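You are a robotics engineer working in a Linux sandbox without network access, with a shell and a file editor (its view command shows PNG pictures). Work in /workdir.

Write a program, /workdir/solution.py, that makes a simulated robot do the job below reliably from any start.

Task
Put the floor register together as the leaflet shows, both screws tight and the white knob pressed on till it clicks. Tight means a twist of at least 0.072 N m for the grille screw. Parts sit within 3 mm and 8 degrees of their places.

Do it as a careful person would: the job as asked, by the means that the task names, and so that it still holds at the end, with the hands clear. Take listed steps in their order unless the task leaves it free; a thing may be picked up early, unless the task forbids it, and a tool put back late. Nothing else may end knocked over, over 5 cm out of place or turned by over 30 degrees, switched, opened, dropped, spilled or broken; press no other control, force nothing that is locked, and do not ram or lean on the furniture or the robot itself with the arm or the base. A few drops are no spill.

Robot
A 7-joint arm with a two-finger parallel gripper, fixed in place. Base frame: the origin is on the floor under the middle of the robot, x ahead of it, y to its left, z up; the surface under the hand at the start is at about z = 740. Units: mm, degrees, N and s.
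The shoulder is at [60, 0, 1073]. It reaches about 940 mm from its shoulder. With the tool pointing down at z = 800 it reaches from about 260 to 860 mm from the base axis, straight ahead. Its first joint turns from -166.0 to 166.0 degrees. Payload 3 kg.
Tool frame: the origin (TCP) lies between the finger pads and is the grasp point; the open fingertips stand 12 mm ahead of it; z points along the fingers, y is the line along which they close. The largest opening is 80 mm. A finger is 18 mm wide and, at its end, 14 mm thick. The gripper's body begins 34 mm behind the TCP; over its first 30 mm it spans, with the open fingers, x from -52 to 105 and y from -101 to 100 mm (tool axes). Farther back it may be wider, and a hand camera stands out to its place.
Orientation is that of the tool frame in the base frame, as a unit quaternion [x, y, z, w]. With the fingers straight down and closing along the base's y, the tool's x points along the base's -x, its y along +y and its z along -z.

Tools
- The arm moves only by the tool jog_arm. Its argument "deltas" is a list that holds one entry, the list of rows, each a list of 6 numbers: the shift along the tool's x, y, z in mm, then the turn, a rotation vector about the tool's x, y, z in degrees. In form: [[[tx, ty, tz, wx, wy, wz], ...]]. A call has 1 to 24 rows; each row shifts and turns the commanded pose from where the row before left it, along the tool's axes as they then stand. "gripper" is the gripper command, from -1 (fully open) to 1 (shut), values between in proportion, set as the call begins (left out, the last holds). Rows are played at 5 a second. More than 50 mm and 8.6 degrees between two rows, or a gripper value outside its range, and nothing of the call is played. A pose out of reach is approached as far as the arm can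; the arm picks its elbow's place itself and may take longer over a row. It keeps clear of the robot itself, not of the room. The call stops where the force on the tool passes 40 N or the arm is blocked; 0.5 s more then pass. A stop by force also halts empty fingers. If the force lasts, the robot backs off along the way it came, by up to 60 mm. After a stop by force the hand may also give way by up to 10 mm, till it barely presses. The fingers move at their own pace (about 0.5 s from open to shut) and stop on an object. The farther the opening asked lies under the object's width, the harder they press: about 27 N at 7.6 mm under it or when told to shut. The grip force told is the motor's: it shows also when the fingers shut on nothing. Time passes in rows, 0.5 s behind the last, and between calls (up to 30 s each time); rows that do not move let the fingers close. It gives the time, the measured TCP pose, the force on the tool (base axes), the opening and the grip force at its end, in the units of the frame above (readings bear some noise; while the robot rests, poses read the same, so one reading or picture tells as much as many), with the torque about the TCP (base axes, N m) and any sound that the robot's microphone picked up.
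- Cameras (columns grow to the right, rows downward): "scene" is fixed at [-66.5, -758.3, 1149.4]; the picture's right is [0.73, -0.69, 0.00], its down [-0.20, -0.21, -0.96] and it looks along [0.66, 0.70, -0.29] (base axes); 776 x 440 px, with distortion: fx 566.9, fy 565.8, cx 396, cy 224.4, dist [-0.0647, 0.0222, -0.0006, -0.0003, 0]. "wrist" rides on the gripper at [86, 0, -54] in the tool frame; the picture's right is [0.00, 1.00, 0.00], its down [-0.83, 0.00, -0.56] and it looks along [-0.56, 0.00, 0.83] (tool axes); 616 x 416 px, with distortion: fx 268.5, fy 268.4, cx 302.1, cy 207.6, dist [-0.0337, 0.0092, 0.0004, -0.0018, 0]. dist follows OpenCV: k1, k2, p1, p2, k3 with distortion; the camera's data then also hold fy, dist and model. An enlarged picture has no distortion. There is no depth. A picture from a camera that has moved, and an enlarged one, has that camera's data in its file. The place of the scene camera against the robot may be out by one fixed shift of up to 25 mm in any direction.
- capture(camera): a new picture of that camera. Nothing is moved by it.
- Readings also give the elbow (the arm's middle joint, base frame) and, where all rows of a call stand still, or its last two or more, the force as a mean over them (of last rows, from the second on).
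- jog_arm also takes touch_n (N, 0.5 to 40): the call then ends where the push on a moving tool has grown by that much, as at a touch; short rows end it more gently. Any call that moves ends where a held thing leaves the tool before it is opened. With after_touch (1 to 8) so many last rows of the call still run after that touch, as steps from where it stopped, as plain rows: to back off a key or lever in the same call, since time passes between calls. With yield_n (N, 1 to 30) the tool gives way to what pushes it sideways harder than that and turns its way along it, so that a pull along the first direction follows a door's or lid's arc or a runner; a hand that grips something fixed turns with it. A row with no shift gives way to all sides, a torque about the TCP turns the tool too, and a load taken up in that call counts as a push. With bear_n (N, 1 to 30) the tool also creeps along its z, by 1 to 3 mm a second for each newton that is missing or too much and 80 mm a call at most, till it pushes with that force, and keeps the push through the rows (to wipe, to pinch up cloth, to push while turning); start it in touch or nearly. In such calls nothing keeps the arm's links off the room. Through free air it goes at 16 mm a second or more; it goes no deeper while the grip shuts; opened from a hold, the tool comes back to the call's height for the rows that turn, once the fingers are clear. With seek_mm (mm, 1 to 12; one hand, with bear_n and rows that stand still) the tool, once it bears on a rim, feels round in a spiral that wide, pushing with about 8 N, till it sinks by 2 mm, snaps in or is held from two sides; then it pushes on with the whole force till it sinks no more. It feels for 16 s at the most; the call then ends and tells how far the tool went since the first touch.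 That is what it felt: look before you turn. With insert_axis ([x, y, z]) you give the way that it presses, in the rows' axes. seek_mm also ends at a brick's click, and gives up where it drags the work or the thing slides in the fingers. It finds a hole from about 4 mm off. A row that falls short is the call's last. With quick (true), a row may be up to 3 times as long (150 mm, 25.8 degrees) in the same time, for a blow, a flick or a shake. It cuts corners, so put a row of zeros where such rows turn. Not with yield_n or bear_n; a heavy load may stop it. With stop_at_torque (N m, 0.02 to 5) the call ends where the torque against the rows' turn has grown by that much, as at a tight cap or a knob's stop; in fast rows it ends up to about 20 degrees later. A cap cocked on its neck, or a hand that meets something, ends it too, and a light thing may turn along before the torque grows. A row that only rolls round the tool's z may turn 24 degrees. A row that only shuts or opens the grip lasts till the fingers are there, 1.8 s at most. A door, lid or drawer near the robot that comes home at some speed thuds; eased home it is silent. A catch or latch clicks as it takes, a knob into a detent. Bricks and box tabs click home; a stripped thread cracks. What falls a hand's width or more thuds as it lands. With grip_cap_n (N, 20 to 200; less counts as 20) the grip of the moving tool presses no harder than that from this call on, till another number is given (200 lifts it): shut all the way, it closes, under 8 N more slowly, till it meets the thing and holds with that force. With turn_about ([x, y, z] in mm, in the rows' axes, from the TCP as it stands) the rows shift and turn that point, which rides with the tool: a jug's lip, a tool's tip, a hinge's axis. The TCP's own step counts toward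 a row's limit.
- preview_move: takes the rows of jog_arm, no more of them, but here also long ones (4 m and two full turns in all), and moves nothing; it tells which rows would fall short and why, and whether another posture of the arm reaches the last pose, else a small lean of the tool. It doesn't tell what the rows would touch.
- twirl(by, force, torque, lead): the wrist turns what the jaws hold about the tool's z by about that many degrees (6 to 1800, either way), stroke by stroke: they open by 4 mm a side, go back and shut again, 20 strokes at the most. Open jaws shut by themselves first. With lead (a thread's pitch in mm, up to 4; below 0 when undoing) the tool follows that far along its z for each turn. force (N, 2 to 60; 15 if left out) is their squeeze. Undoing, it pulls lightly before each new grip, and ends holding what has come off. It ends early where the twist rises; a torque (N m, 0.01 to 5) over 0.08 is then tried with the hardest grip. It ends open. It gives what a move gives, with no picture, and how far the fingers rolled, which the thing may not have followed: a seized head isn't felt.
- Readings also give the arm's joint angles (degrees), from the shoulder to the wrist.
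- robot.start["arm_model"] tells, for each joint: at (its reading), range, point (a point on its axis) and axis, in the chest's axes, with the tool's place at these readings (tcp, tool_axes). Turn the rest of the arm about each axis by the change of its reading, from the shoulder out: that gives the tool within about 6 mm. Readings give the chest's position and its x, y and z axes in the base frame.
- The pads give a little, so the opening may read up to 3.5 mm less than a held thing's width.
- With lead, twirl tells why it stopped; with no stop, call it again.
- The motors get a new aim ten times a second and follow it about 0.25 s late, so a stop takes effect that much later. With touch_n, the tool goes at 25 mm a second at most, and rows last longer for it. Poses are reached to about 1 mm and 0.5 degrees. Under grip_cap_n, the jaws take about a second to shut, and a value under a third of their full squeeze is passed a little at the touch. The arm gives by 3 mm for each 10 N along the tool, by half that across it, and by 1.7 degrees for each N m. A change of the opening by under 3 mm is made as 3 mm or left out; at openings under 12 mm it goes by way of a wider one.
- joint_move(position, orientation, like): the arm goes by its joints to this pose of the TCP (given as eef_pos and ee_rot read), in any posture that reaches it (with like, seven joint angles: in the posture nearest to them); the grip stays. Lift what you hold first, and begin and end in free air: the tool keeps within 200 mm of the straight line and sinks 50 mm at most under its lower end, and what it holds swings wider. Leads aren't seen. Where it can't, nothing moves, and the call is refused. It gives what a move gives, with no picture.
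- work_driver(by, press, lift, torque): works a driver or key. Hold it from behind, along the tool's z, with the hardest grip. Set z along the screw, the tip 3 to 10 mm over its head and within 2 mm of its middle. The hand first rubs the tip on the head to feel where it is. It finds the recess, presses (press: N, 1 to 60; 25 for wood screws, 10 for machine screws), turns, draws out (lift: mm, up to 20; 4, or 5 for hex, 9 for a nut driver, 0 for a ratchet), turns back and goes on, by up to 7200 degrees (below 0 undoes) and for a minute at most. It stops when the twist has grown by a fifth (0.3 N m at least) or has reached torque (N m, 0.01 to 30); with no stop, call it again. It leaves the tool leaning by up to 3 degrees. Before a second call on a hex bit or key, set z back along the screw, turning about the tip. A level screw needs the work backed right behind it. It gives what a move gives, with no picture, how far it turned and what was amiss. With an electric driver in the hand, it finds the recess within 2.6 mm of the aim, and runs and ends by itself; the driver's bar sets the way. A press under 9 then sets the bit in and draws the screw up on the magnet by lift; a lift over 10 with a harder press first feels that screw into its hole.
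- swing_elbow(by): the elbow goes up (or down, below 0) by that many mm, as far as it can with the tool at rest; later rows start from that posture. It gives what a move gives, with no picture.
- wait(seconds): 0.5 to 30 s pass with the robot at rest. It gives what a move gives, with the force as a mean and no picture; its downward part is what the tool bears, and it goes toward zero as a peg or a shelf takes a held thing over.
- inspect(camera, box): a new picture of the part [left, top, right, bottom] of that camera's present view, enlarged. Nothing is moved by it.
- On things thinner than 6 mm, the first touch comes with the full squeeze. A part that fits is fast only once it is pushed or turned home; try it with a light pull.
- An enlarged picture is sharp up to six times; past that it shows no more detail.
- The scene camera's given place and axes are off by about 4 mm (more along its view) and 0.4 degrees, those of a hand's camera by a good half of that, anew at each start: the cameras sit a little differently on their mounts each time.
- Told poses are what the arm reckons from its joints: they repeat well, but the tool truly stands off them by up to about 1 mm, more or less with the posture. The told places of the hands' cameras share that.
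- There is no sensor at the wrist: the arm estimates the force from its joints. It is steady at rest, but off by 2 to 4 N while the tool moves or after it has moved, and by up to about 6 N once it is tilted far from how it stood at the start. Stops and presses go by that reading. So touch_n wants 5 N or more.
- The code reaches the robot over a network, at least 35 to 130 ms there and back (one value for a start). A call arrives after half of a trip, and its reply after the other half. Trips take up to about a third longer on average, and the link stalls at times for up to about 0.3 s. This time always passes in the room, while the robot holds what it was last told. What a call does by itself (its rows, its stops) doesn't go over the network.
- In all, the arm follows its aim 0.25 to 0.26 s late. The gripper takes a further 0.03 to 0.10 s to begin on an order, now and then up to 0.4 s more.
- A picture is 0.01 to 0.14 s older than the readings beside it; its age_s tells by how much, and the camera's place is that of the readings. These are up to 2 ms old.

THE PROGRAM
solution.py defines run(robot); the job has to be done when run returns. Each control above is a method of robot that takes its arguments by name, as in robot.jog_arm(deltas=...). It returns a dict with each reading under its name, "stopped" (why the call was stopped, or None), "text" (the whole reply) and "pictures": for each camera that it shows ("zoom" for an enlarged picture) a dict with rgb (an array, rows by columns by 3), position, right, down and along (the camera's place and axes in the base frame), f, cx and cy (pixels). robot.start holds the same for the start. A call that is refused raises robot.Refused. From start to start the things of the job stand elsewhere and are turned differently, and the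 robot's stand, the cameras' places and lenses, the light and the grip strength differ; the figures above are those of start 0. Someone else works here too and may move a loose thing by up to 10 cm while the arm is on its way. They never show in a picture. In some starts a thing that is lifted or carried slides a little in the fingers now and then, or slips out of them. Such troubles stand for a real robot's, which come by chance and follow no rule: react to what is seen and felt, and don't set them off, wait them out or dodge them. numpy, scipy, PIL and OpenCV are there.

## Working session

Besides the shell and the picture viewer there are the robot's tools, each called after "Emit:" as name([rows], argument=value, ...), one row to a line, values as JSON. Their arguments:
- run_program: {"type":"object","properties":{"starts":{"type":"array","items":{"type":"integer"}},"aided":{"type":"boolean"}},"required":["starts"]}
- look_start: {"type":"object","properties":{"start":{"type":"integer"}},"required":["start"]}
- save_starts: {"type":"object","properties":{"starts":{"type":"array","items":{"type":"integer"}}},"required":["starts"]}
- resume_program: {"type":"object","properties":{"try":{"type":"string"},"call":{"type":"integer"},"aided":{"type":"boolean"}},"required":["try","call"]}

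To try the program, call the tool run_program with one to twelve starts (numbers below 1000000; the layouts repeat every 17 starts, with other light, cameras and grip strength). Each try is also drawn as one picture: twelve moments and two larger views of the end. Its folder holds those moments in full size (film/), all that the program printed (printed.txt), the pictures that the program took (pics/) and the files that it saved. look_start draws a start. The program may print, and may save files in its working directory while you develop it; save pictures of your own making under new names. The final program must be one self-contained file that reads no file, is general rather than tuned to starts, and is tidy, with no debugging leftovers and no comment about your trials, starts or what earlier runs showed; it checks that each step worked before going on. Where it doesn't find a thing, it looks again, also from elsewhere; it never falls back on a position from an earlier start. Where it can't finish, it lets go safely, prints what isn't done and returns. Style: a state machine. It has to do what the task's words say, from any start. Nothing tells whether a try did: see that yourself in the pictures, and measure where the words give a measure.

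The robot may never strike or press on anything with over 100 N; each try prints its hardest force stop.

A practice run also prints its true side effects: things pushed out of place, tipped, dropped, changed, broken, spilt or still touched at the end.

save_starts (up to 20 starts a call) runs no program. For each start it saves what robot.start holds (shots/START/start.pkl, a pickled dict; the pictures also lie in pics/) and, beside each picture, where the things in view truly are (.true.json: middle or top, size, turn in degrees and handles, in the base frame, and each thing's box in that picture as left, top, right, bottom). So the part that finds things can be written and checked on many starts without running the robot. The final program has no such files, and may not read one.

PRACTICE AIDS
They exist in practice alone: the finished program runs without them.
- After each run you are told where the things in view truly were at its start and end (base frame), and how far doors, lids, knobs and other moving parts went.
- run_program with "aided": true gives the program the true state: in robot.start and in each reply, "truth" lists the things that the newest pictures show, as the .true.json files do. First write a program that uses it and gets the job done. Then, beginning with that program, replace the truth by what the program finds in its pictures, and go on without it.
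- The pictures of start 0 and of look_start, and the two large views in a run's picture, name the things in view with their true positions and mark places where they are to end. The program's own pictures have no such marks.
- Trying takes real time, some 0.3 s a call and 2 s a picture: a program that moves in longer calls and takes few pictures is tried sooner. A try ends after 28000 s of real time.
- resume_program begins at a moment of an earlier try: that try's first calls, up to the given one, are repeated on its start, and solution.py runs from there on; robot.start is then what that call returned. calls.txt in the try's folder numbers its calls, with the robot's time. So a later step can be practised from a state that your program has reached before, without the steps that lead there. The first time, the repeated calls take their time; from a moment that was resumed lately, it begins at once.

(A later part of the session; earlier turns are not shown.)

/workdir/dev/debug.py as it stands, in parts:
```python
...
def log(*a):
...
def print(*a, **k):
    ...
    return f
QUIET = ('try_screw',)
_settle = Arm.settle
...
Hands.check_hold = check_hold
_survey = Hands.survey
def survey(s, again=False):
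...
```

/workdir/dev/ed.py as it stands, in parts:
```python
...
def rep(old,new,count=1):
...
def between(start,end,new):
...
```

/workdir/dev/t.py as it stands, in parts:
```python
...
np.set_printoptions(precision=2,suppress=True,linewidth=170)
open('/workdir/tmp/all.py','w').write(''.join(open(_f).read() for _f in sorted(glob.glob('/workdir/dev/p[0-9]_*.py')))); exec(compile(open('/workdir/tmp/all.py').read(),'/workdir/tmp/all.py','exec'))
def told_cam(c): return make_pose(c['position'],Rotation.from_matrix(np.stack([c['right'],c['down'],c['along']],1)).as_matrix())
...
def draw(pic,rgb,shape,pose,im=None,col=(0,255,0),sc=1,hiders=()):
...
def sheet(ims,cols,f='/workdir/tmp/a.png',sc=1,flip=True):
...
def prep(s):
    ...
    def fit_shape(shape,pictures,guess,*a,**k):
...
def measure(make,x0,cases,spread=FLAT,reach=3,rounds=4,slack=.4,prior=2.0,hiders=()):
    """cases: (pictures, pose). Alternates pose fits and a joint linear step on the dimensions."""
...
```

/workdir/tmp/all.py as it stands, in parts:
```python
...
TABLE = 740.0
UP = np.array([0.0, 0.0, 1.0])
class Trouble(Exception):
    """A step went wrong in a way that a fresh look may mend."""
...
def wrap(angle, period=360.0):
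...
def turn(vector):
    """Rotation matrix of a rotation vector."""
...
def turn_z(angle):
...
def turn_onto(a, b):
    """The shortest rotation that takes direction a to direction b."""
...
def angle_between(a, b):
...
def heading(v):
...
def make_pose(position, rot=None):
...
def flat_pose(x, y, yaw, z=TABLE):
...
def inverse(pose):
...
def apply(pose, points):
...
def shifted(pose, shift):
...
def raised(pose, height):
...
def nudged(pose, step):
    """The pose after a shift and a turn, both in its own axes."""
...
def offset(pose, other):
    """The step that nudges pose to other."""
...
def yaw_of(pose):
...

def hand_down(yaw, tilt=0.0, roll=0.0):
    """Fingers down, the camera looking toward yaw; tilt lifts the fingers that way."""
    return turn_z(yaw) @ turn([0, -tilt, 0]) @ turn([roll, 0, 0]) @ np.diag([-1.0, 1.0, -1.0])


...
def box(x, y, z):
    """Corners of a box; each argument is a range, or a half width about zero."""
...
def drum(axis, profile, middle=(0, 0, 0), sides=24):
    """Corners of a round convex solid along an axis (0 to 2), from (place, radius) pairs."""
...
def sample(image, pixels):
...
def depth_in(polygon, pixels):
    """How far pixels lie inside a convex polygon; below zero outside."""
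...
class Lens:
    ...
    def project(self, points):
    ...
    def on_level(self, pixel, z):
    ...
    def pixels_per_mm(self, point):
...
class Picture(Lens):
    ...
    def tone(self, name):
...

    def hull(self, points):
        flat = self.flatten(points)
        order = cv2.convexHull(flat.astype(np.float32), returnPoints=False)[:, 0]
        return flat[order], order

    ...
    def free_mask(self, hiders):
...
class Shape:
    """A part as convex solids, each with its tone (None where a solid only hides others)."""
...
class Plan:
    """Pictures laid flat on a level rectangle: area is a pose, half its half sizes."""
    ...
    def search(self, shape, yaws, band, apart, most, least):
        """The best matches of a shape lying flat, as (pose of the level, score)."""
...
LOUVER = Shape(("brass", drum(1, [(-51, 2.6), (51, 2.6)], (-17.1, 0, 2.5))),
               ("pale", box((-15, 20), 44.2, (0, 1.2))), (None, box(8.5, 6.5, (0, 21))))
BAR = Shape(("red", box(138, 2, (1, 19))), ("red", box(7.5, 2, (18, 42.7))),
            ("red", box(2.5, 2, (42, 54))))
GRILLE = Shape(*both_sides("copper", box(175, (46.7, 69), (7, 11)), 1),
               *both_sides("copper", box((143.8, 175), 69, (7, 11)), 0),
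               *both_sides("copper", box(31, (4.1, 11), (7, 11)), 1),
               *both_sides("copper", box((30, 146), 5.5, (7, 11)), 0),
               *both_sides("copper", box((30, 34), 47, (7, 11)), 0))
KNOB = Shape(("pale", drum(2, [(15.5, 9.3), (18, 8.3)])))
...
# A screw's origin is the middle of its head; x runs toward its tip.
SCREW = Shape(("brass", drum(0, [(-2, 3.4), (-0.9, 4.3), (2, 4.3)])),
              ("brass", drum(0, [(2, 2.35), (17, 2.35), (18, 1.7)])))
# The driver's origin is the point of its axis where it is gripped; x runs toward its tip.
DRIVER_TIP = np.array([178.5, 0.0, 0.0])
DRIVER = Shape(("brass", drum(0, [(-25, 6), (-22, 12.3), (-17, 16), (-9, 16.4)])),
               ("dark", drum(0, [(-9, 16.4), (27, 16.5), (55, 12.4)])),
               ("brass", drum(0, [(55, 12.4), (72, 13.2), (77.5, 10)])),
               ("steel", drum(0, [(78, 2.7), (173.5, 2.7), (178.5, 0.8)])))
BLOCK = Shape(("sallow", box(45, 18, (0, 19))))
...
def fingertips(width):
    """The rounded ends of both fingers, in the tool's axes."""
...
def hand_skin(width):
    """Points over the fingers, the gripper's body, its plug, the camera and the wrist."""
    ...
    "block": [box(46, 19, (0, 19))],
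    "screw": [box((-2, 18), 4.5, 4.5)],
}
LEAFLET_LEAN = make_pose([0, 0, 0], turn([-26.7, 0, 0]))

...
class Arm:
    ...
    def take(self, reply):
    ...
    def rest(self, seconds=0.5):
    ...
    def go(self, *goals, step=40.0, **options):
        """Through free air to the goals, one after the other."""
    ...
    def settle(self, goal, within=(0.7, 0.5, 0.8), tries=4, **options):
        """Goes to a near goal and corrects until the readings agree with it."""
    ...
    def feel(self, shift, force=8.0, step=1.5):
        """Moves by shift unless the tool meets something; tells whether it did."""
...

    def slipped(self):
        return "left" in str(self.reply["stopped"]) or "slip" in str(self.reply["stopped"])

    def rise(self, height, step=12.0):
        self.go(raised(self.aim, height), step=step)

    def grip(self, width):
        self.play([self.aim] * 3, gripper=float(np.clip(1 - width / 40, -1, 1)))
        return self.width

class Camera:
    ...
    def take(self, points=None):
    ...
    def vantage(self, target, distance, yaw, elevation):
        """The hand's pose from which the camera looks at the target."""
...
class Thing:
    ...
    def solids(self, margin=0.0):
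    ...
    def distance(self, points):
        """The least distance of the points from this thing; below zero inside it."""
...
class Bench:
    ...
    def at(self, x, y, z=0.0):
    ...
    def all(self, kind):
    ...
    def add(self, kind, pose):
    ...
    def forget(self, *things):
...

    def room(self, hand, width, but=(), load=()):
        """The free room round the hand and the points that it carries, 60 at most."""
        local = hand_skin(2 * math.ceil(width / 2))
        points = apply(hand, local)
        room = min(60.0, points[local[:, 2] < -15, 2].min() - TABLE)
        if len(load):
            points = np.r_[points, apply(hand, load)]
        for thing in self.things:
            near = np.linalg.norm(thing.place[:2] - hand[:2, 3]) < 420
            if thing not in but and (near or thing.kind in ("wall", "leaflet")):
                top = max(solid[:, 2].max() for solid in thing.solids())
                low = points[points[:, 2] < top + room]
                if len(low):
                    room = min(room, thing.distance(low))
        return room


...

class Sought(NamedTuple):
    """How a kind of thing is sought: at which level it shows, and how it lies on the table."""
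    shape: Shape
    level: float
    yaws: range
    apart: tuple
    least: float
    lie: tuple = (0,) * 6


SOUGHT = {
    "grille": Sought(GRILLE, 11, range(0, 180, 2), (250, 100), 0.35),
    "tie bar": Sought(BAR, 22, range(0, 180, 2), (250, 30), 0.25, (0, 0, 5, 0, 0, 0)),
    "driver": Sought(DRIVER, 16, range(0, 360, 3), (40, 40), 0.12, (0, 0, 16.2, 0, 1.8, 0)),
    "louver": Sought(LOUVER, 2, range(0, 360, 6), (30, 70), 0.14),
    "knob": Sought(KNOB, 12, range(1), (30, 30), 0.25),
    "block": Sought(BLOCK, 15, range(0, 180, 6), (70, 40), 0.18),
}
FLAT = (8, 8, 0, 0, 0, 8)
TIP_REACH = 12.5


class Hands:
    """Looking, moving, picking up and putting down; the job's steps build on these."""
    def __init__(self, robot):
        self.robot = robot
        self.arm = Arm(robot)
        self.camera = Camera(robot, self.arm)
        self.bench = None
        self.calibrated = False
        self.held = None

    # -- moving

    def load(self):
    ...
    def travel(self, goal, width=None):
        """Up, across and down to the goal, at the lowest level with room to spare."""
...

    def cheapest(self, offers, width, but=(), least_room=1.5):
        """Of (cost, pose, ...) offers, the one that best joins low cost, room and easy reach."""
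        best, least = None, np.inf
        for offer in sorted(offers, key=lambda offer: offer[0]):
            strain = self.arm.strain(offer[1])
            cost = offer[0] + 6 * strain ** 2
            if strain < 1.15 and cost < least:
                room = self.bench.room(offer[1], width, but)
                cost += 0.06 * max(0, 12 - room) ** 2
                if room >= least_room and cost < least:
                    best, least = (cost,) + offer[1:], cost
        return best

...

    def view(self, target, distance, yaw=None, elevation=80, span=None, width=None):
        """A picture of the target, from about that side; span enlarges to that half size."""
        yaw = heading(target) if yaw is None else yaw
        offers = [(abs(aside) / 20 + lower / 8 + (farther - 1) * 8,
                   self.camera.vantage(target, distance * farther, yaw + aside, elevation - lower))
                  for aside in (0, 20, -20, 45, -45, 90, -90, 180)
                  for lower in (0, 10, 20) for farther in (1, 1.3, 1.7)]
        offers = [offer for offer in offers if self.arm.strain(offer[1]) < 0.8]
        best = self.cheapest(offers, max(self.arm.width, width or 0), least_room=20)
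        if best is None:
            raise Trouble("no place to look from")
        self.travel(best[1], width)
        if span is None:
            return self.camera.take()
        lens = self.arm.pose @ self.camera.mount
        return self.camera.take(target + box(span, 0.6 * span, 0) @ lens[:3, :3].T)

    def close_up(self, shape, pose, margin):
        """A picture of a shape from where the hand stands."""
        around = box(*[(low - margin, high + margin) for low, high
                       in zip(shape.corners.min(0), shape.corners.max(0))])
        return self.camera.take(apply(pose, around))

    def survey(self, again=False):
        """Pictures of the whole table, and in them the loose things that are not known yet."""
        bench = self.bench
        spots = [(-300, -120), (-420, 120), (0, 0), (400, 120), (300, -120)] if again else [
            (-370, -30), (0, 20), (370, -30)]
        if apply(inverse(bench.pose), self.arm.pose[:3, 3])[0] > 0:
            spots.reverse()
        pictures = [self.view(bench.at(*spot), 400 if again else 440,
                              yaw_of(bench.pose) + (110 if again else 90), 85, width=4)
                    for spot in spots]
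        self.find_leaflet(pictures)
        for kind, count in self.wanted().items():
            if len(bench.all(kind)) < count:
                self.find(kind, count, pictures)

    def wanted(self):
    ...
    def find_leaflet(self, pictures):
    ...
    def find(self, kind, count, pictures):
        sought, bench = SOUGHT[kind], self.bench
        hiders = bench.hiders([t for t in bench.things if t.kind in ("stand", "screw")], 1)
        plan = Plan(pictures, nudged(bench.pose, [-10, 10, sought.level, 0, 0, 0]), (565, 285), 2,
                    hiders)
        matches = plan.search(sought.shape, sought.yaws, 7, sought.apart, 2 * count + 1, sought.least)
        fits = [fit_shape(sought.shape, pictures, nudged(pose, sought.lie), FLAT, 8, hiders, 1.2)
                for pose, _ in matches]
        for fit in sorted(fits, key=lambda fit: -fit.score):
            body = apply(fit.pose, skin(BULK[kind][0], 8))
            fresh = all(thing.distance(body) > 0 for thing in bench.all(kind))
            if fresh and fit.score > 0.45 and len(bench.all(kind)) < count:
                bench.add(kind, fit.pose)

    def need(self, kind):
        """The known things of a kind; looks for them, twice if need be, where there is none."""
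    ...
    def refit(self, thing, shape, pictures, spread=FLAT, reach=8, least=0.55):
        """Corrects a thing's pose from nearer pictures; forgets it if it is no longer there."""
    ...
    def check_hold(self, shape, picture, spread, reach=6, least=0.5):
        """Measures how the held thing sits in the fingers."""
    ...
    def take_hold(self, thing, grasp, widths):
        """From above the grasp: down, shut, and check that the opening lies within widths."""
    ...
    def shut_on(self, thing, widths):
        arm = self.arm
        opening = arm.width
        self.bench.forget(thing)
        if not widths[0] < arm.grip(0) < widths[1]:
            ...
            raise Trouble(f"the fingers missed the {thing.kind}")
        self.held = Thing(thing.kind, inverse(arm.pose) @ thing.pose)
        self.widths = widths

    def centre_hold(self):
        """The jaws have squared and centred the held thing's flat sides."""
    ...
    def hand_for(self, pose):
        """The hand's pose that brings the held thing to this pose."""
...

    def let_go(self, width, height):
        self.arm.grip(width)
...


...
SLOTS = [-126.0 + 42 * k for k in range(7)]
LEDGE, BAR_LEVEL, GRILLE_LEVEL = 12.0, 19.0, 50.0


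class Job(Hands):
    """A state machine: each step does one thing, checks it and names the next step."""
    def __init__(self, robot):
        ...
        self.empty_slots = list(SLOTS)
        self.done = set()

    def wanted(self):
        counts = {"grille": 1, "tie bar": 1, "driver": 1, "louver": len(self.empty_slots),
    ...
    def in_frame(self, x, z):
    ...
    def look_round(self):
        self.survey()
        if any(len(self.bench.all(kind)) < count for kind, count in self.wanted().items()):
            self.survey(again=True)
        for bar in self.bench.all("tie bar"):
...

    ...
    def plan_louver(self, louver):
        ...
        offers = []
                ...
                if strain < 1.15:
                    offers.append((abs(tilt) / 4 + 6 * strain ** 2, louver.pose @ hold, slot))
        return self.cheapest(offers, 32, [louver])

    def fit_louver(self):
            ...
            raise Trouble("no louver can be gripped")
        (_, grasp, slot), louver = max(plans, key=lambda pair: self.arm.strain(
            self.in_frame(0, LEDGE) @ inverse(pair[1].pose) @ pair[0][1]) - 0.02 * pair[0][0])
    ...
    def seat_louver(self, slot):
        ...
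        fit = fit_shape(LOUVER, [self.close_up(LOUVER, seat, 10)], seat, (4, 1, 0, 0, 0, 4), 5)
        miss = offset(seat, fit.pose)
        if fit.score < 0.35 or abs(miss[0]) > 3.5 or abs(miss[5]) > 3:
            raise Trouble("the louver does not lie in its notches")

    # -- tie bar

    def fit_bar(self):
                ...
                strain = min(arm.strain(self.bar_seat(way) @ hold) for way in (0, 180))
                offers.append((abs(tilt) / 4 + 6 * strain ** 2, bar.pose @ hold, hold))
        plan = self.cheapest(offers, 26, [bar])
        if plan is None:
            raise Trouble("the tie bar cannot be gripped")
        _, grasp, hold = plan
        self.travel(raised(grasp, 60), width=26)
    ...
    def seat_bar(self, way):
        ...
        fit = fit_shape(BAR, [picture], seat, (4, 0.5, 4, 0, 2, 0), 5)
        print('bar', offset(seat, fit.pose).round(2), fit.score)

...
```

View /workdir/tmp/a.png

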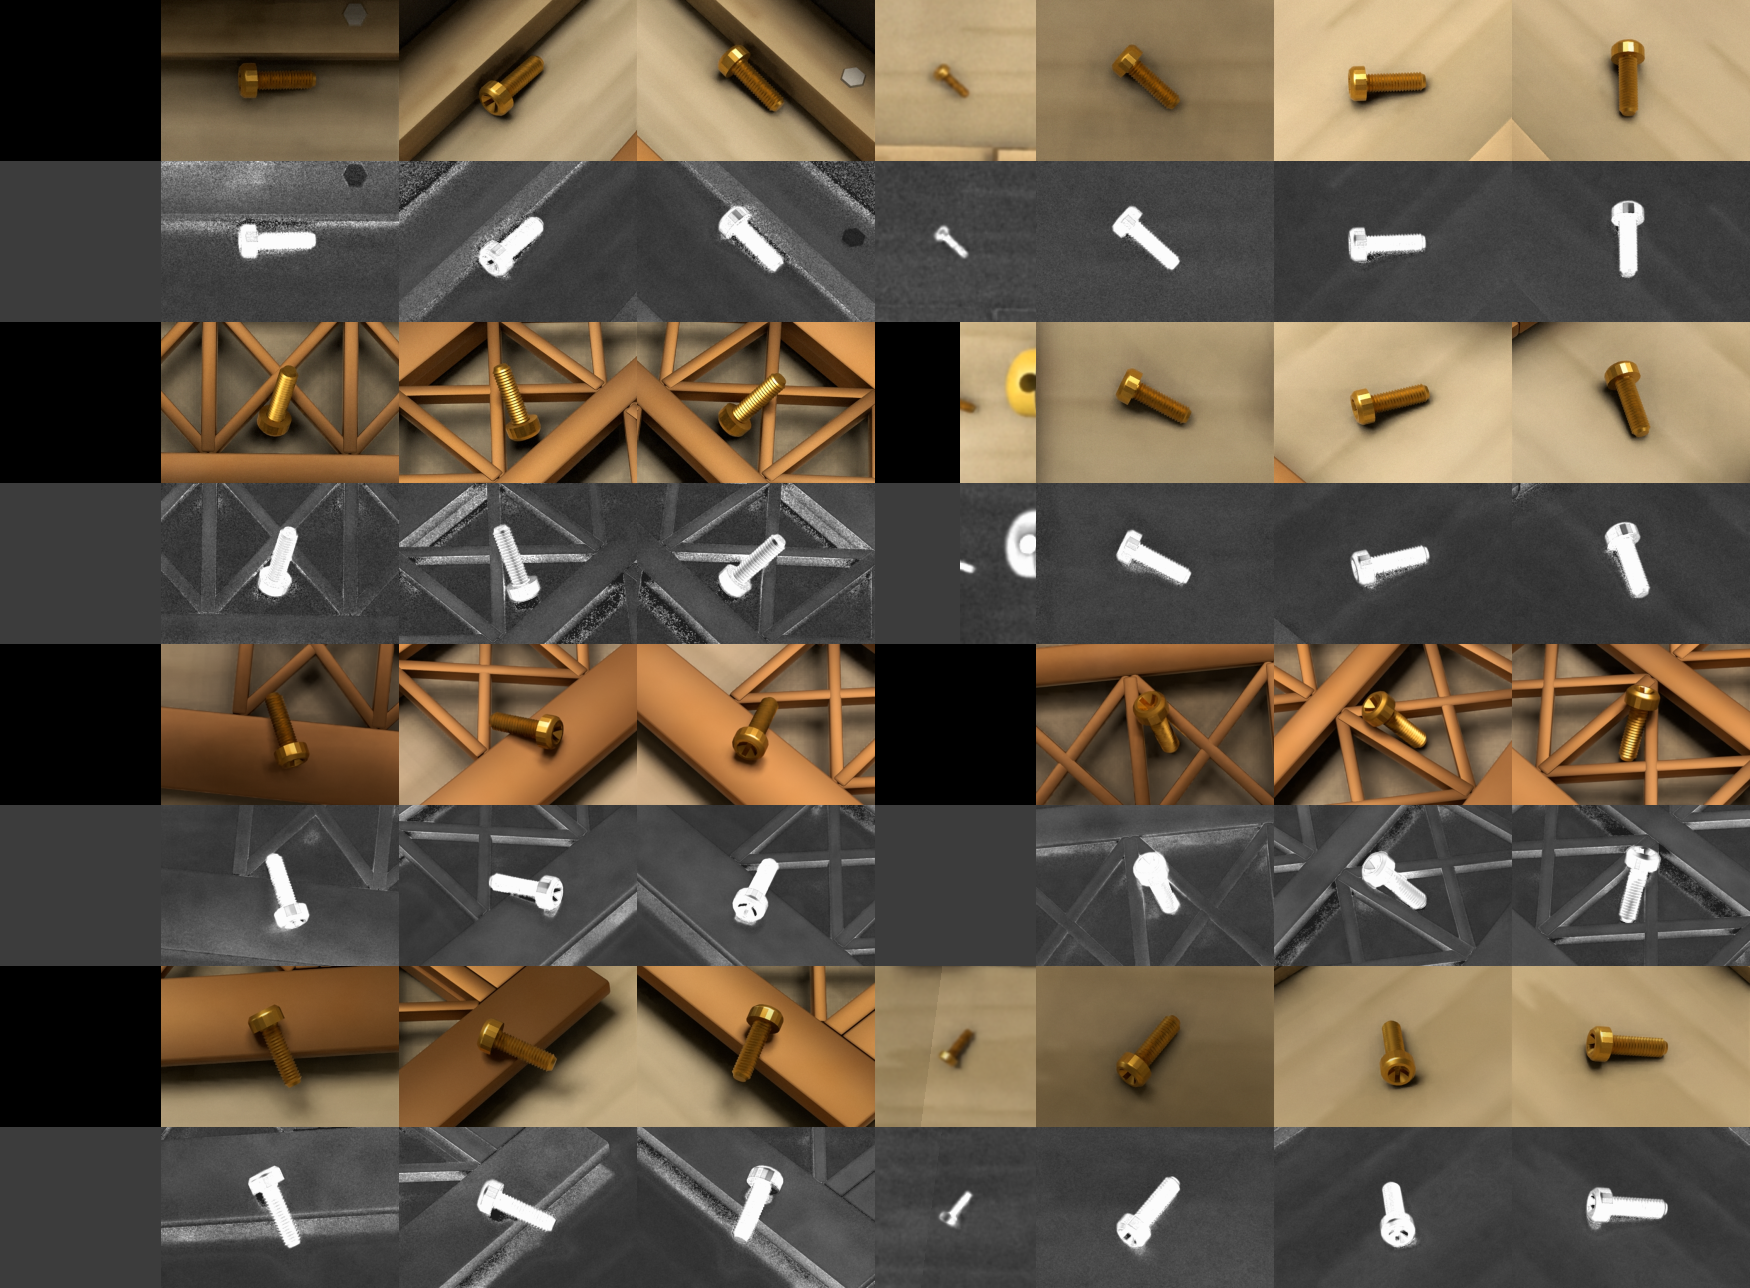

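```bash
cd /workdir && cat > tmp/e.py <<'E'
import sys; sys.path.insert(0,'/workdir/dev')
from ed import *
# --- parts
rep('''BAR = Shape(''','''ROD = Shape(("brass", drum(1, [(-51, 2.6), (51, 2.6)])))
BAR = Shape(''')
rep('''    "screw": [box((-2, 18), 4.5, 4.5)],
''','''    "screw": [box((-2, 18), 4.5, 4.5)],
    "head": [box(5, 5, (0, 9))],
''')
# --- bench
between('''    def room(self, hand, width''',None,'''    def level_under(self, point):
        """The height of the surface that a small thing at this point rests on."""
        tops = [solid[:, 2].max() for thing in self.things if thing.kind != "screw"
                for solid in thing.solids()]
        for top in sorted((top for top in tops if top < point[2] - 1), reverse=True):
            probe = np.array([[point[0], point[1], top - 0.5]])
            if any(thing.kind != "screw" and thing.distance(probe) < 3 for thing in self.things):
                return top
        return TABLE

    def room(self, hand, width, but=(), load=(), spare=0.0):
        """The free room round the hand and its load, 60 at most; spare shortens the fingers."""
        local = hand_skin(2 * math.ceil(width / 2))
        points = apply(hand, local)
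        fingers = local[:, 2] > -15
        points[fingers, 2] += spare
        room = min(60.0, points[~fingers, 2].min() - TABLE)
        if len(load):
            points = np.r_[points, apply(hand, load)]
        for thing in self.things:
            near = np.linalg.norm(thing.place[:2] - hand[:2, 3]) < 420
            if thing not in but and (near or thing.kind in ("wall", "leaflet")):
                top = max(solid[:, 2].max() for solid in thing.solids())
                low = points[points[:, 2] < top + room]
                if len(low):
                    room = min(room, thing.distance(low))
        return room
''')
between('''    def level_under(self, point):''','''    def room(self, hand''','''    def level_under(self, point):
        """The height of the surface that a small thing at this point rests on."""
        level = TABLE
        for solid in self.hiders(self.all("screw")):
            outline = cv2.convexHull(solid[:, :2].astype(np.float32))[:, 0]
            if solid[:, 2].max() < point[2] - 1 and depth_in(outline, point[None, :2])[0] > -3:
                level = max(level, solid[:, 2].max())
        return level

''')
rep('''    def slipped(self):
        return "left" in str(self.reply["stopped"]) or "slip" in str(self.reply["stopped"])
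''','''    def slipped(self):
        return "left the tool" in str(self.reply["stopped"])

    def do(self, control, **options):
        """Runs a control that moves the arm by itself."""
        self.take(getattr(self.robot, control)(**options))
        self.aim = self.pose
        return self.reply
''')
# --- search
between('class Sought(','FLAT = ','''class Sought(NamedTuple):
    """How a kind of thing is sought: by which mark at which level, and how it lies from there."""
    shape: Shape
    mark: Shape
    level: float
    yaws: range
    apart: tuple
    least: float
    lies: tuple = ((0, 0, 0, 0, 0, 0),)


SOUGHT = {
    "grille": Sought(GRILLE, GRILLE, 11, range(0, 180, 2), (250, 100), 0.35),
    "tie bar": Sought(BAR, BAR, 22, range(0, 180, 2), (250, 30), 0.25, ((0, 0, 5, 0, 0, 0),)),
    "driver": Sought(DRIVER, DRIVER, 16, range(0, 360, 3), (40, 40), 0.12, ((0, 0, 16.2, 0, 1.8, 0),)),
    "louver": Sought(LOUVER, ROD, 3, range(0, 180, 3), (15, 90), 0.2,
                     ((17.1, 0, 0, 0, 0, 0), (-17.1, 0, 0, 0, 0, 180))),
    "knob": Sought(KNOB, KNOB, 17, range(1), (30, 30), 0.2),
    "block": Sought(BLOCK, BLOCK, 15, range(0, 180, 6), (70, 40), 0.18),
}
''')
rep('''        matches = plan.search(sought.shape, sought.yaws, 7, sought.apart, 2 * count + 1, sought.least)
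        fits = [fit_shape(sought.shape, pictures, nudged(pose, sought.lie), FLAT, 8, hiders, 1.2)
                for pose, _ in matches]''','''        matches = plan.search(sought.mark, sought.yaws, 7, sought.apart, count + 3, sought.least)
        fits = [fit_shape(sought.shape, pictures, nudged(pose, lie), FLAT, 8, hiders, 1.2)
                for pose, _ in matches for lie in sought.lies]''')
rep('''    def cheapest(self, offers, width, but=(), least_room=1.5):
        """Of (cost, pose, ...) offers, the one that best joins low cost, room and easy reach."""''','''    def cheapest(self, offers, but=(), least_room=1.5, spare=0.0):
        """Of (cost, pose, opening, ...) offers, the best for cost, free room and easy reach."""''')
rep("room = self.bench.room(offer[1], width, but)","room = self.bench.room(offer[1], offer[2], but, spare=spare)")
between('''    def view(self, target''','''    def close_up(''','''    def face(self, target, distance, yaw=None, elevation=80, width=None):
        """Takes the camera to look at the target from about that side."""
        yaw = heading(target) if yaw is None else yaw
        offers = [(abs(aside) / 20 + lower / 8 + (farther - 1) * 8,
                   self.camera.vantage(target, distance * farther, yaw + aside, elevation - lower),
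                   max(self.arm.width, width or 0))
                  for aside in (0, 20, -20, 45, -45, 90, -90, 180)
                  for lower in (0, 10, 20) for farther in (1, 1.3, 1.7)]
        best = self.cheapest([offer for offer in offers if self.arm.strain(offer[1]) < 0.8],
                             least_room=20)
        if best is None:
            raise Trouble("no place to look from")
        self.travel(best[1], width)

    def snap(self, target, span):
        """An enlarged picture that reaches span to either side of the target."""
        lens = self.arm.pose @ self.camera.mount
        return self.camera.take(target + box(span, 0.6 * span, 0) @ lens[:3, :3].T)

    def view(self, target, distance, yaw=None, elevation=80, span=None, width=None):
        self.face(target, distance, yaw, elevation, width)
        return self.camera.take() if span is None else self.snap(target, span)

''')
between('''    def survey(self, again=False):''','''        self.find_leaflet(pictures)''','''    def lookouts(self, again):
        """Takes the camera over each part of the table in turn, the nearest first."""
        spots = [(-300, -120), (-420, 120), (0, 0), (400, 120), (300, -120)] if again else [
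            (-370, -30), (0, 20), (370, -30)]
        while spots:
            spot = min(spots, key=lambda s: np.linalg.norm(self.bench.at(*s) - self.arm.pose[:3, 3]))
            spots.remove(spot)
            self.face(self.bench.at(*spot), 400 if again else 440,
                      yaw_of(self.bench.pose) + (110 if again else 90), 85, width=4)
            yield spot

    def survey(self, again=False):
        """Pictures of the whole table, and in them the loose things that are not known yet."""
        bench = self.bench
        pictures = [self.camera.take() for _ in self.lookouts(again)]
''')
rep('''        self.held = Thing(thing.kind, inverse(arm.pose) @ thing.pose)
        self.widths = widths
''','''        self.held = Thing(thing.kind, inverse(arm.pose) @ thing.pose)
        self.home, self.widths = thing.pose, widths
''')
rep('''        self.held = None

    # -- moving''','''        self.held = None
        self.home, self.widths = None, None

    # -- moving''')
rep('''    def let_go(self, width, height):''','''    def put_down(self, pose):
        """Lowers the held thing to about this pose until it rests there, and lets go."""
        kind = self.held.kind
        self.travel(raised(self.hand_for(pose), 25))
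        self.arm.go(raised(self.arm.aim, -13), step=8)
        self.arm.feel(-20 * UP, 6)
        thing = self.bench.add(kind, self.arm.pose @ self.held.pose)
        self.let_go(self.arm.width + 12, 50)
        return thing

    def let_go(self, width, height):''')
# --- steps: new offer form
rep("louver.pose @ hold, slot))\n        return self.cheapest(offers, 32, [louver])","louver.pose @ hold, 32, slot))\n        return self.cheapest(offers, [louver])")
rep("(_, grasp, slot), louver = max(","(_, grasp, _, slot), louver = max(")
rep("bar.pose @ hold, hold))\n        plan = self.cheapest(offers, 26, [bar])","bar.pose @ hold, 26, hold))\n        plan = self.cheapest(offers, [bar])")
rep("_, grasp, hold = plan","_, grasp, _, hold = plan")
rep('''        if any(len(self.bench.all(kind)) < count for kind, count in self.wanted().items()):''','''        if any(len(self.bench.all(kind)) < count for kind, count in self.wanted().items()
               if kind != "block"):''')
rep('''        self.done = set()
''','''        self.empty_holes = list(HOLES)
        self.loose_holes = []
        self.grille = None
        self.done = set()
''')
rep('''LEDGE, BAR_LEVEL, GRILLE_LEVEL = 12.0, 19.0, 50.0
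''','''HOLES = [-163.0, 163.0]
LEDGE, BAR_LEVEL, GRILLE_LEVEL, PLATE = 12.0, 19.0, 50.0, 61.0
''')
between('''        print('bar', offset''',None,'''        miss = offset(seat, fit.pose)
        if fit.score < 0.4 or abs(miss[0]) > 3 or abs(miss[2]) > 2.5 or abs(miss[4]) > 1:
            raise Trouble("the tie bar does not sit on the pins")
        self.bench.add("tie bar", fit.pose)
''')
E
python3 tmp/e.py
cat > dev/p6_screws.py <<'E'

    # -- loose screws

    def locate_screw(self, place):
        """Looks at a brass speck from two sides; gives its pose if it is a screw."""
        pictures, rays = [], []
        for side, elevation in ((-35, 82), (45, 55)):
            picture = self.view(place, 165, heading(place) + side, elevation, span=34, width=40)
            pixel = picture.speck("brass", place, 25, (40, 260))
            if pixel is None:
                return None
            pictures.append(picture)
            rays.append((picture.eye, picture.ray(pixel)))
            place = picture.on_level(pixel, place[2])
        middle = meeting(rays, place)
        for picture, (eye, ray) in zip(pictures, rays):
            picture.pose = shifted(picture.pose, middle - eye - ((middle - eye) @ ray) * ray)
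        guesses = [nudged(make_pose(middle, turn_z(yaw) @ turn([0, pitch, 0])), [-6.5, 0, 0, 0, 0, 0])
                   for pitch in range(-81, 90, 18) for yaw in range(0, 360, 15)]
        guesses.sort(key=lambda pose: -sum(
            sample(p.tone("brass"), p.project(apply(pose, SCREW.corners * 0.9))).mean() for p in pictures))
        best = max((fit_shape(SCREW, pictures, guess, (3, 3, 3, 0, 25, 25), 3, slack=0.5)
                    for guess in guesses[:4]), key=lambda fit: fit.score)
        return best.pose if best.score > 0.5 else None

    def find_screws(self, count):
        bench = self.bench
        for again in (False, True):
            for x, y in self.lookouts(again) if len(bench.all("screw")) < count else ():
                tiles = [self.snap(bench.at(x, y + along), 230) for along in (-140, 70)]
                hiders = [solid for thing in bench.things for solid in thing.solids(3)[:2]
                          if thing.kind in ("frame", "leaflet", "driver", "louver", "screw", "head")]
                plan = Plan(tiles, nudged(bench.pose, [x, -20, 6, 0, 0, 0]), (215, 250), 1, hiders)
                for pose, _ in plan.search(SCREW, range(0, 360, 30), 5, (25, 25), 3, 0.3):
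                    screw = self.locate_screw(apply(pose, [6.5, 0, 6]))
                    if screw is not None and all(
                            thing.distance(screw[None, :3, 3]) > 2 for thing in bench.all("screw")):
                        bench.add("screw", screw)
                    if len(bench.all("screw")) >= count:
                        return

    def screw_grip(self, point, yaw, tilt, aside):
        """The hand with its fingertips down on the surface under the point, beside it."""
        rot = hand_down(yaw, tilt)
        hand = make_pose(point - rot @ [aside, 0, 8.5], rot)
        return raised(hand, self.bench.level_under(point) - apply(hand, fingertips(0)[0])[:, 2].min())

    def pinch(self, screw, grip, widths):
        """From above the grip: down till the fingertips touch, and shut."""
        arm = self.arm
        arm.go(raised(grip, arm.aim[2, 3] - grip[2, 3]), step=15)
        touched = arm.feel((grip[2, 3] + 14 - arm.aim[2, 3]) * UP, 10, step=5)
        if not touched:
            arm.settle(raised(grip, 14), (0.6, 0.6, 0.8), 3)
            arm.feel(-16.5 * UP, 6)
        if arm.pose[2, 3] > grip[2, 3] + 2.5:
            arm.rise(40)
            self.bench.forget(screw)
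            raise Trouble("something is in the way of the screw")
        self.shut_on(screw, widths)

    def shift_screw(self, screw):
        """Picks a screw up as it allows, and lays it where it can be taken for its hole."""
        arm, axis = self.arm, screw.pose[:3, 0]
        offers = []
        for yaw in heading(axis) + np.arange(0, 360, 15):
            for tilt, aside in ((0, 0), (0, 4.5), (0, -4.5), (15, 4.5), (-15, -4.5), (-30, -4.5)):
                along = abs(hand_down(yaw)[:, 1] @ axis)
                cost = abs(tilt) / 10 + abs(aside) / 3 + self.chance.uniform(0, 1.5)
                if along < 0.3:
                    offers.append((cost + 8 * along, self.screw_grip(screw.place, yaw, tilt, aside), 18))
                elif along > 0.95:
                    offers.append((cost + 3, self.screw_grip(screw.place + 8 * axis, yaw, tilt, aside), 29))
        plan = self.cheapest(offers, [screw], 0.5, spare=6)
        if plan is None:
            self.bench.forget(screw)
            raise Trouble("a screw lies where the fingers cannot reach it")
        _, grip, width = plan
        self.travel(raised(grip, 45), width)
        self.pinch(screw, grip, (4, 21.5))
        if arm.width < 12:
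            self.centre_hold()
        arm.rise(20, step=5)
        self.put_down(self.screw_bed()).pose[2, 3] = TABLE + 4.2

    def screw_bed(self):
        """A pose for the held screw, lying free on the table with room for the leaning hand."""
        hold, offers = self.held.pose, []
        tilt = min((0, -20, 15, -40), key=lambda t: abs((hand_down(0, t) @ hold[:3, 0])[2] + 0.15) + abs(t) / 150)
        points = np.r_[apply(hold, SCREW.corners), fingertips(0)[0]]
        for x in range(-440, 441, 55):
            for y in range(-200, 101, 50):
                spot = self.bench.at(x, y, 4.2)
                if min(thing.distance(spot[None]) for thing in self.bench.things) > 50:
                    for yaw in heading(spot) + np.arange(-90, 181, 45):
                        rot = hand_down(yaw, tilt)
                        hand = make_pose(spot - rot @ hold[:3, 3], rot)
                        hand = raised(hand, TABLE - apply(hand, points)[:, 2].min())
                        cost = np.linalg.norm(spot - self.arm.pose[:3, 3]) / 60 + 6 * self.arm.strain(hand)
                        offers.append((cost, self.leaning_grip(hand @ hold, -42), 18, hand @ hold))
        plan = self.cheapest(offers, least_room=10, spare=12)
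        if plan is None:
            raise Trouble("no free place for the screw")
        return plan[3]

    def leaning_grip(self, screw_pose, tilt):
        """A grip on a lying screw's head that lets its shank stand out beyond the fingertips."""
        return self.screw_grip(screw_pose[:3, 3], yaw_of(screw_pose) + 180, tilt, -5.5)

    def clear_screws(self):
        """Takes off the grille any screw that would ride on it."""
        self.find_screws(len(self.empty_holes))
        for screw in self.bench.all("screw"):
            on_grille = any(grille.distance(screw.place[None]) < 12 for grille in self.need("grille"))
            if on_grille and screw.place[2] > TABLE + 9:
                self.shift_screw(screw)
                return self.clear_screws
        return self.fit_grille

    # -- grille

    def fit_grille(self):
        arm, bench = self.arm, self.bench
        grille = self.need("grille")[0]
        side = heading(grille.place) + wrap(yaw_of(grille.pose) + 90 - heading(grille.place), 180)
        picture = self.view(apply(grille.pose, GRILLE.middle), 260, side, 85, span=195, width=60)
        self.refit(grille, GRILLE, [picture])
        offers = []
        for end in (0, 180):
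            for roll in (0, 3, -3, 6, -6, 9, -9, 13, -13):
                hold = make_pose([0, 0, 16], hand_down(end, 0, roll))
                strain = min(arm.strain(self.grille_seat(way) @ hold) for way in (0, 180))
                offers.append((abs(roll) / 2 + 6 * strain ** 2, grille.pose @ hold, 34, hold))
        plan = self.cheapest(offers, [grille])
        if plan is None:
            raise Trouble("the grille cannot be gripped")
        _, grasp, width, hold = plan
        self.travel(raised(grasp, 60), width)
        self.refit(grille, GRILLE, [picture, self.camera.take()], (3, 3, 0, 0, 0, 2), 5, 0.4)
        self.take_hold(grille, grille.pose @ hold, (18, 25))
        self.centre_hold()
        arm.rise(30, step=3)
        self.seat_grille(min((0, 180), key=lambda way: arm.strain(self.hand_for(self.grille_seat(way)))))
        self.done.add("grille")
        return self.fit_screw

    def grille_seat(self, way):
        return nudged(self.frame, [0, 0, GRILLE_LEVEL, 0, 0, way])

    def seat_grille(self, way):
        arm, seat = self.arm, self.grille_seat(way)
        self.travel(self.hand_for(raised(seat, 45)))
        for x, y in ((0, 0), (0, 1), (0, -1), (1.5, 0), (-1.5, 0)):
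            arm.go(self.hand_for(raised(seat, 28)), step=8)
            self.check_hold(GRILLE, self.camera.take(), (3, 0.7, 3, 4, 4, 1), 8, 0.4)
            arm.settle(self.hand_for(nudged(seat, [x, y, 10, 0, 0, 0])), (0.6, 0.5, 1.5))
            arm.feel(-14 * UP, 10)
            if (arm.pose @ self.held.pose)[2, 3] < seat[2, 3] + 1.8:
                break
        else:
            raise Trouble("the grille does not go down into the frame")
        self.let_go(34, 60)
        picture = self.view(self.in_frame(0, PLATE)[:3, 3], 300, yaw_of(self.bench.pose) + 90, 88, 195, 60)
        fit = fit_shape(GRILLE, [picture], seat, (3, 3, 0, 0, 0, 2), 5, slack=0.7)
        if fit.score < 0.4 or np.abs(offset(seat, fit.pose)).max() > 2.5:
            raise Trouble("the grille does not sit on the frame")
        self.grille = nudged(fit.pose, [0, 0, 0, 0, 0, way])
        self.bench.add("grille", self.grille)

    # -- screws into their holes

    def hole(self, x, height=0.0):
        return apply(self.grille, [x, 0, PLATE - GRILLE_LEVEL + height])

    def fit_screw(self):
        if not self.empty_holes:
            return self.tighten_screws
        arm, bench = self.arm, self.bench
        self.find_screws(1)
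        if not bench.all("screw"):
            raise Trouble("no screw in sight")
        screw = bench.all("screw")[0]
        bench.forget(screw)
        pose = self.locate_screw(apply(screw.pose, [6.5, 0, 0]))
        if pose is None:
            raise Trouble("the screw is not where it was")
        screw = bench.add("screw", pose)
        plan = None
        if pose[2, 3] < TABLE + 8 and abs(pose[2, 0] + 0.15) < 0.25:
            screw.pose = nudged(flat_pose(*pose[:2, 3], yaw_of(pose)), SCREW_LIE)
            plan = self.cheapest([(0.3 * (42 + tilt), self.leaning_grip(screw.pose, tilt), 18, tilt)
                                  for tilt in (-42, -36)], [screw], 3, spare=6)
        if plan is None or arm.strain(plan[1]) > 0.85:
            self.shift_screw(screw)
            return self.fit_screw
        _, grip, width, tilt = plan
        self.travel(raised(grip, 35), width=26)
        self.refit(screw, SCREW, [self.snap(screw.place, 26)], (4, 4, 0, 0, 0, 10), 4, 0.45)
        screw.pose = nudged(flat_pose(*screw.place[:2], yaw_of(screw.pose)), SCREW_LIE)
        arm.grip(width)
        self.pinch(screw, self.leaning_grip(screw.pose, tilt), (6, 10))
        self.centre_hold()
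        arm.rise(20, step=5)
        x = min(self.empty_holes, key=lambda x: np.linalg.norm(self.hole(x) - arm.pose[:3, 3]))
        self.drop_screw_in(x)
        self.empty_holes.remove(x)
        self.loose_holes.append(x)
        bench.add("head", make_pose(self.hole(x)))
        return self.run_in_screw

    def screw_hand(self, tip, face):
        """The hand that holds the screw upright with its tip at that point."""
        hold = self.held.pose
        rot = hand_down(face, 40)
        rot = turn_onto(rot @ hold[:3, 0], -UP) @ rot
        return make_pose(tip - rot @ apply(hold, [18, 0, 0]), rot)

    def drop_screw_in(self, x):
        arm = self.arm
        plan = self.cheapest([(0, self.screw_hand(self.hole(x, -7), face), 18, face)
                              for face in yaw_of(self.grille) + np.arange(0, 360, 15)], spare=12)
        if plan is None:
            raise Trouble("no room for the hand at the hole")
        face = plan[3]
        self.travel(self.screw_hand(self.hole(x, 20), face))
        for miss in ((0, 0), (2, 0), (-2, 0), (0, 2), (0, -2), (4, 0), (-4, 0)):
            aim = turn_z(face) @ [*miss, 0]
            arm.go(self.screw_hand(self.hole(x, 8) + aim, face), step=6)
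            picture = self.snap(apply(arm.pose @ self.held.pose, [10, 0, 0]), 26)
            self.check_hold(SCREW, picture, (2, 0.5, 1, 0, 6, 3), 4, 0.4)
            arm.settle(self.screw_hand(self.hole(x, 3) + aim, face), (0.6, 0.5, 0.6))
            arm.feel(-10 * UP, 6, step=1)
            if apply(arm.pose @ self.held.pose, [18, 0, 0])[2] < self.hole(x, -3.5)[2]:
                break
        else:
            raise Trouble("the screw does not go into its hole")
        self.let_go(18, 40)

    def head_height(self, x):
        """How high the top of the screw's head stands over the plate; None if there is none."""
        picture = self.view(self.hole(x, 6), 130, None, 45, span=22, width=30)
        guess = make_pose(self.hole(x, 4.5), turn([0, 90, 0]))
        fit = fit_shape(HEAD, [picture], guess, (6, 0.7, 0.7, 0, 0, 0), 6)
        return fit.pose[2, 3] + 2 - self.hole(x)[2] if fit.score > 0.5 else None

    def run_in_screw(self):
        arm, x = self.arm, self.loose_holes[-1]
        print("height", self.head_height(x))
        hand = make_pose(self.hole(x, TIP_REACH), hand_down(heading(self.hole(x)) + 45))
        self.travel(raised(hand, 30), width=17)
        arm.settle(raised(hand, 13), (0.5, 0.5, 1))
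        arm.feel(-15 * UP, 6)
        arm.rise(1)
        for by in (1800, 720):
            arm.do("twirl", by=by, force=15)
        arm.rise(30)
        print("height", self.head_height(x))
        return self.fit_screw

    def tighten_screws(self):
        return None
E
cat > dev/p9_run.py <<'E'

    # -- the state machine

    def recover(self):
        """Frees the hand after a setback: a thing that it still holds goes back."""
        arm = self.arm
        arm.rest()
        arm.aim = arm.pose
        if self.held and not self.widths[0] < arm.width < self.widths[1]:
            self.held = None
        arm.rise(30, step=6)
        if self.held:
            self.put_down(self.home)

    def work(self, step):
        setbacks = 0
        while step:
            try:
                step = step()
            except Trouble as trouble:
                print(f"{step.__name__}: {trouble}")
                setbacks += 1
                if setbacks > 3:
                    return
                self.recover()


def run(robot):
    job = Job(robot)
    job.work(job.find_frame)
E
cat > tmp/e.py <<'E'
import sys; sys.path.insert(0,'/workdir/dev')
from ed import *
rep('''# The driver's origin''','''HEAD = Shape(SCREW.solids[0])
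SCREW_LIE = (0, 0, 4.2, 0, 8, 0)
# The driver's origin''')
rep('''def hand_down(''','''def meeting(rays, near):
    """The point nearest to all (origin, direction) rays; near settles what they leave open."""
    across = [np.eye(3) - np.outer(ray, ray) for _, ray in rays]
    return np.linalg.solve(sum(across) + 1e-3 * np.eye(3),
                           sum(a @ eye for a, (eye, _) in zip(across, rays)) + 1e-3 * near)


def hand_down(''')
rep('''    def hull(self, points):''','''    def speck(self, tone, point, reach, areas):
        """The middle pixel of the patch of a tone, of such an area, that is nearest the point."""
        scale = self.pixels_per_mm(point)
        patches = cv2.GaussianBlur(self.tone(tone), (0, 0), 0.4 * scale) * self.free_mask([]) > 0.7
        _, _, stats, middles = cv2.connectedComponentsWithStats(patches.astype(np.uint8))
        found = [(np.linalg.norm(middle - self.project(point)) / scale, tuple(middle))
                 for middle, area in zip(middles[1:], stats[1:, cv2.CC_STAT_AREA] / scale ** 2)
                 if areas[0] < area < areas[1]]
        return np.array(min(found)[1]) if found and min(found)[0] < reach else None

    def hull(self, points):''')
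rep('''        self.done = set()
''','''        self.done = set()
        self.chance = np.random.default_rng(0)
''')
E
python3 tmp/e.py; python3 dev/build.py dev
cat > tmp/l.py <<'E'
exec(open('/workdir/dev/t.py').read())
ims=[];C=[]
for s in (1,9,11,14):
    d=prep(s)
    for T in d['T']('grille screw'):
        c=np.array(T['centre']); L=[l for l in d['tag']('screw') if np.linalg.norm(l['pic'].project(c)-[308,208])<150]
        job=Job.__new__(Job); it=iter(L); job.view=lambda *a,**k:next(it)['pic']
        t=time.time(); pose=job.locate_screw(np.r_[c[:2]+3,746]); 
        if pose is None: print(s,'none'); continue
        f=fit_shape(SCREW,[l['pic'] for l in L[:2]],pose,(3,3,3,0,25,25),3,slack=.5)
        print(s,apply(pose,[8,0,0])-c,'tilt',round(angle_between(pose[:3,0],-UP)),T['tilt'],'headz',round(pose[2,3]-740,1),round(f.score,2),round(time.time()-t,2)); C.append(([l['pic'] for l in L[:2]],pose))
        ims+=[draw(l['pic'],l['shot']['rgb'],SCREW,pose)[60:360,130:490] for l in L[:2]]
sheet(ims,4,sc=1)
measure(lambda a,b,r,h,s,t,u:Shape(("brass", drum(0, [(-2, a), (b, r), (h, r)])),("brass", drum(0, [(2, s), (t, s), (u, 1.7)]))),[3.4,-.9,4.3,2,2.35,17,18],C,(3,3,3,0,25,25),reach=2,slack=.3,prior=.5)
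E
python3 tmp/l.py
```

```text
1612 lines
1 [-0.42  0.76  0.05] tilt 80 81 headz 4.5 0.88 0.21
1 [-0.12  1.4  -1.2 ] tilt 80 81 headz 3.2 0.96 0.2
9 [ 0.41  0.25 -0.9 ] tilt 142 142 headz 3.8 0.98 0.2
9 [-0.26  0.16  0.27] tilt 80 81 headz 4.6 0.9 0.2
11 [-0.87  0.76 -0.69] tilt 75 76 headz 15.4 0.98 0.2
11 [-0.49  0.1  -1.23] tilt 39 39 headz 14.0 0.86 0.2
14 [ 0.28 -0.45 -0.95] tilt 69 71 headz 14.9 0.99 0.2
14 [-0.46 -0.26 -0.49] tilt 80 81 headz 3.8 0.98 0.19
0 [ 3.48 -0.87  4.41  2.05  2.31 16.9  17.94] [0.72, 0.76, 0.95, 0.81, 0.96, 0.71, 0.82, 0.86]
1 [ 3.51 -0.83  4.43  2.08  2.29 16.89 17.94] [0.77, 0.81, 0.92, 0.85, 0.97, 0.63, 0.91, 0.86]
2 [ 3.54 -0.8   4.43  2.08  2.29 16.87 17.93] [0.76, 0.84, 0.88, 0.84, 0.98, 0.63, 0.89, 0.86]
3 [ 3.56 -0.82  4.43  2.07  2.29 16.86 17.93] [0.75, 0.84, 0.89, 0.86, 0.97, 0.64, 0.9, 0.88]
```

View /workdir/tmp/a.png

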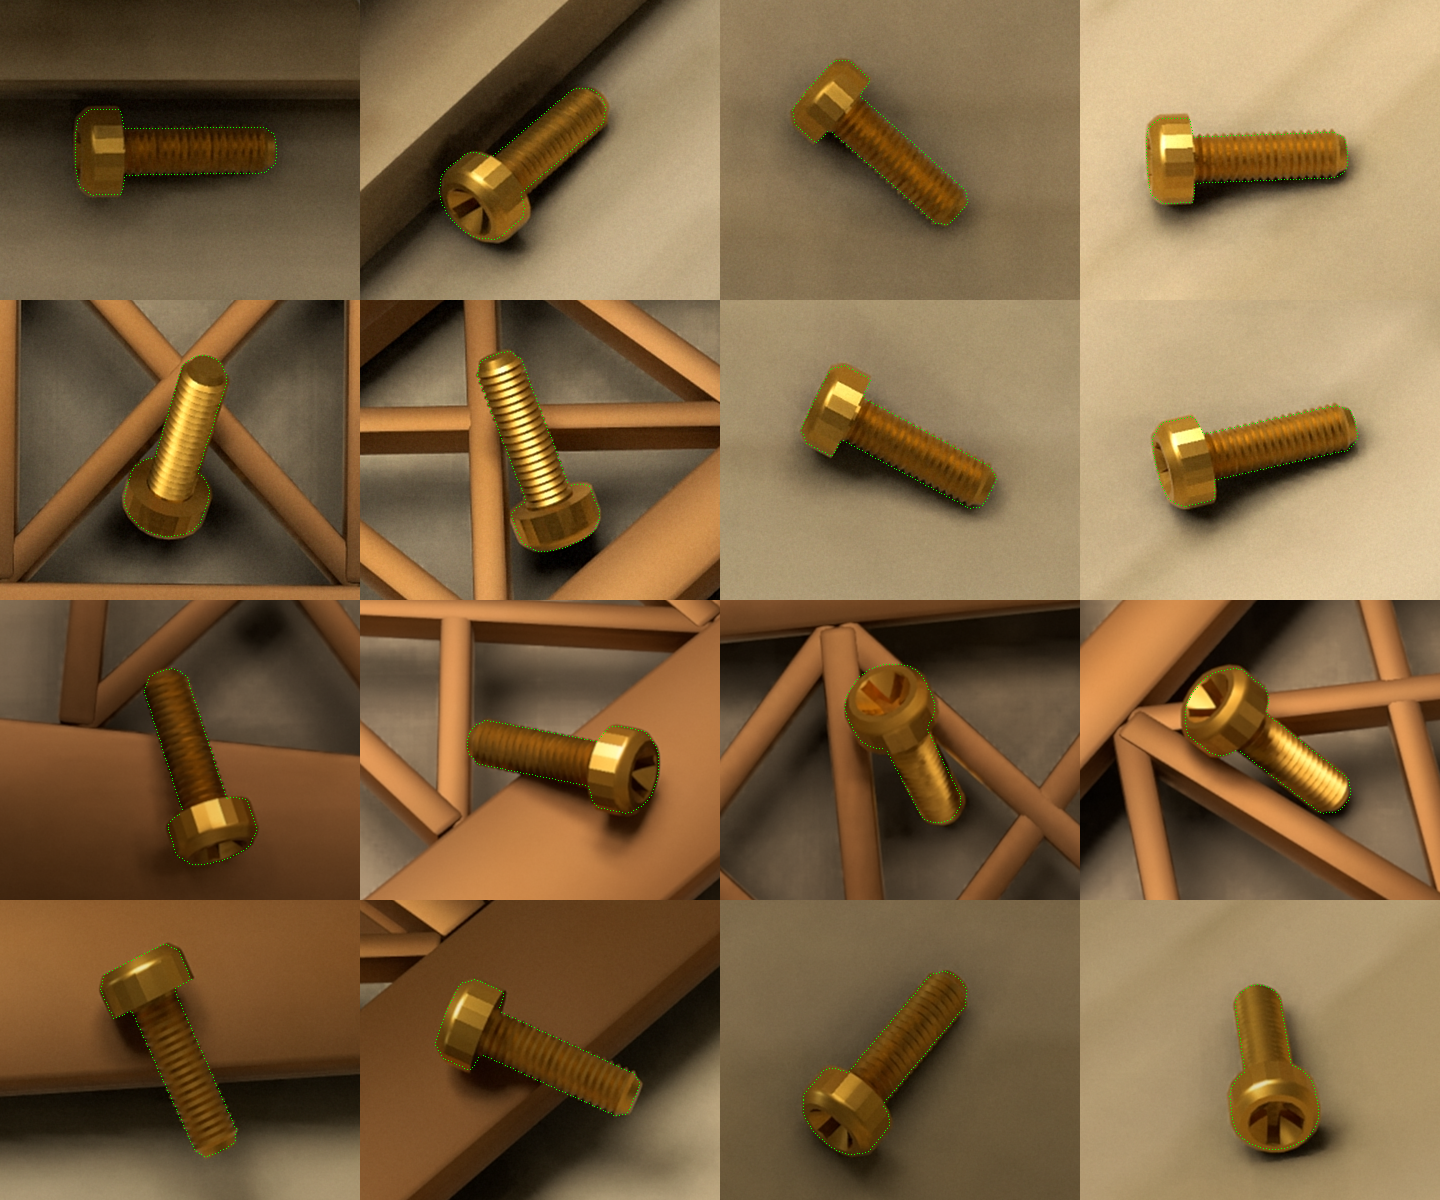

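```bash
cd /workdir && cat > tmp/e.py <<'E'
import sys; sys.path.insert(0,'/workdir/dev')
from ed import *
rep('[(-2, 3.4), (-0.9, 4.3), (2, 4.3)]','[(-2, 3.5), (-0.8, 4.4), (2, 4.4)]')
rep('[(2, 2.35), (17, 2.35), (18, 1.7)]','[(2, 2.3), (16.9, 2.3), (18, 1.7)]')
rep('SCREW_LIE = (0, 0, 4.2, 0, 8, 0)','SCREW_LIE = (0, 0, 4.4, 0, 9, 0)')
rep("QUIET = ('try_screw',)","QUIET = ('<genexpr>', 'locate_screw')")
rep("""_survey = Hands.survey""","""_loc = Job.locate_screw
def locate_screw(s, place):
    r = _loc(s, place); log('   locate', apply(inverse(s.bench.pose), place), '->', None if r is None else (apply(inverse(s.bench.pose), r[:3, 3]), r[:3, 0])); return r
Job.locate_screw = locate_screw
_survey = Hands.survey""")
E
python3 tmp/e.py; python3 dev/build.py dev
```

```text
1616 lines
```

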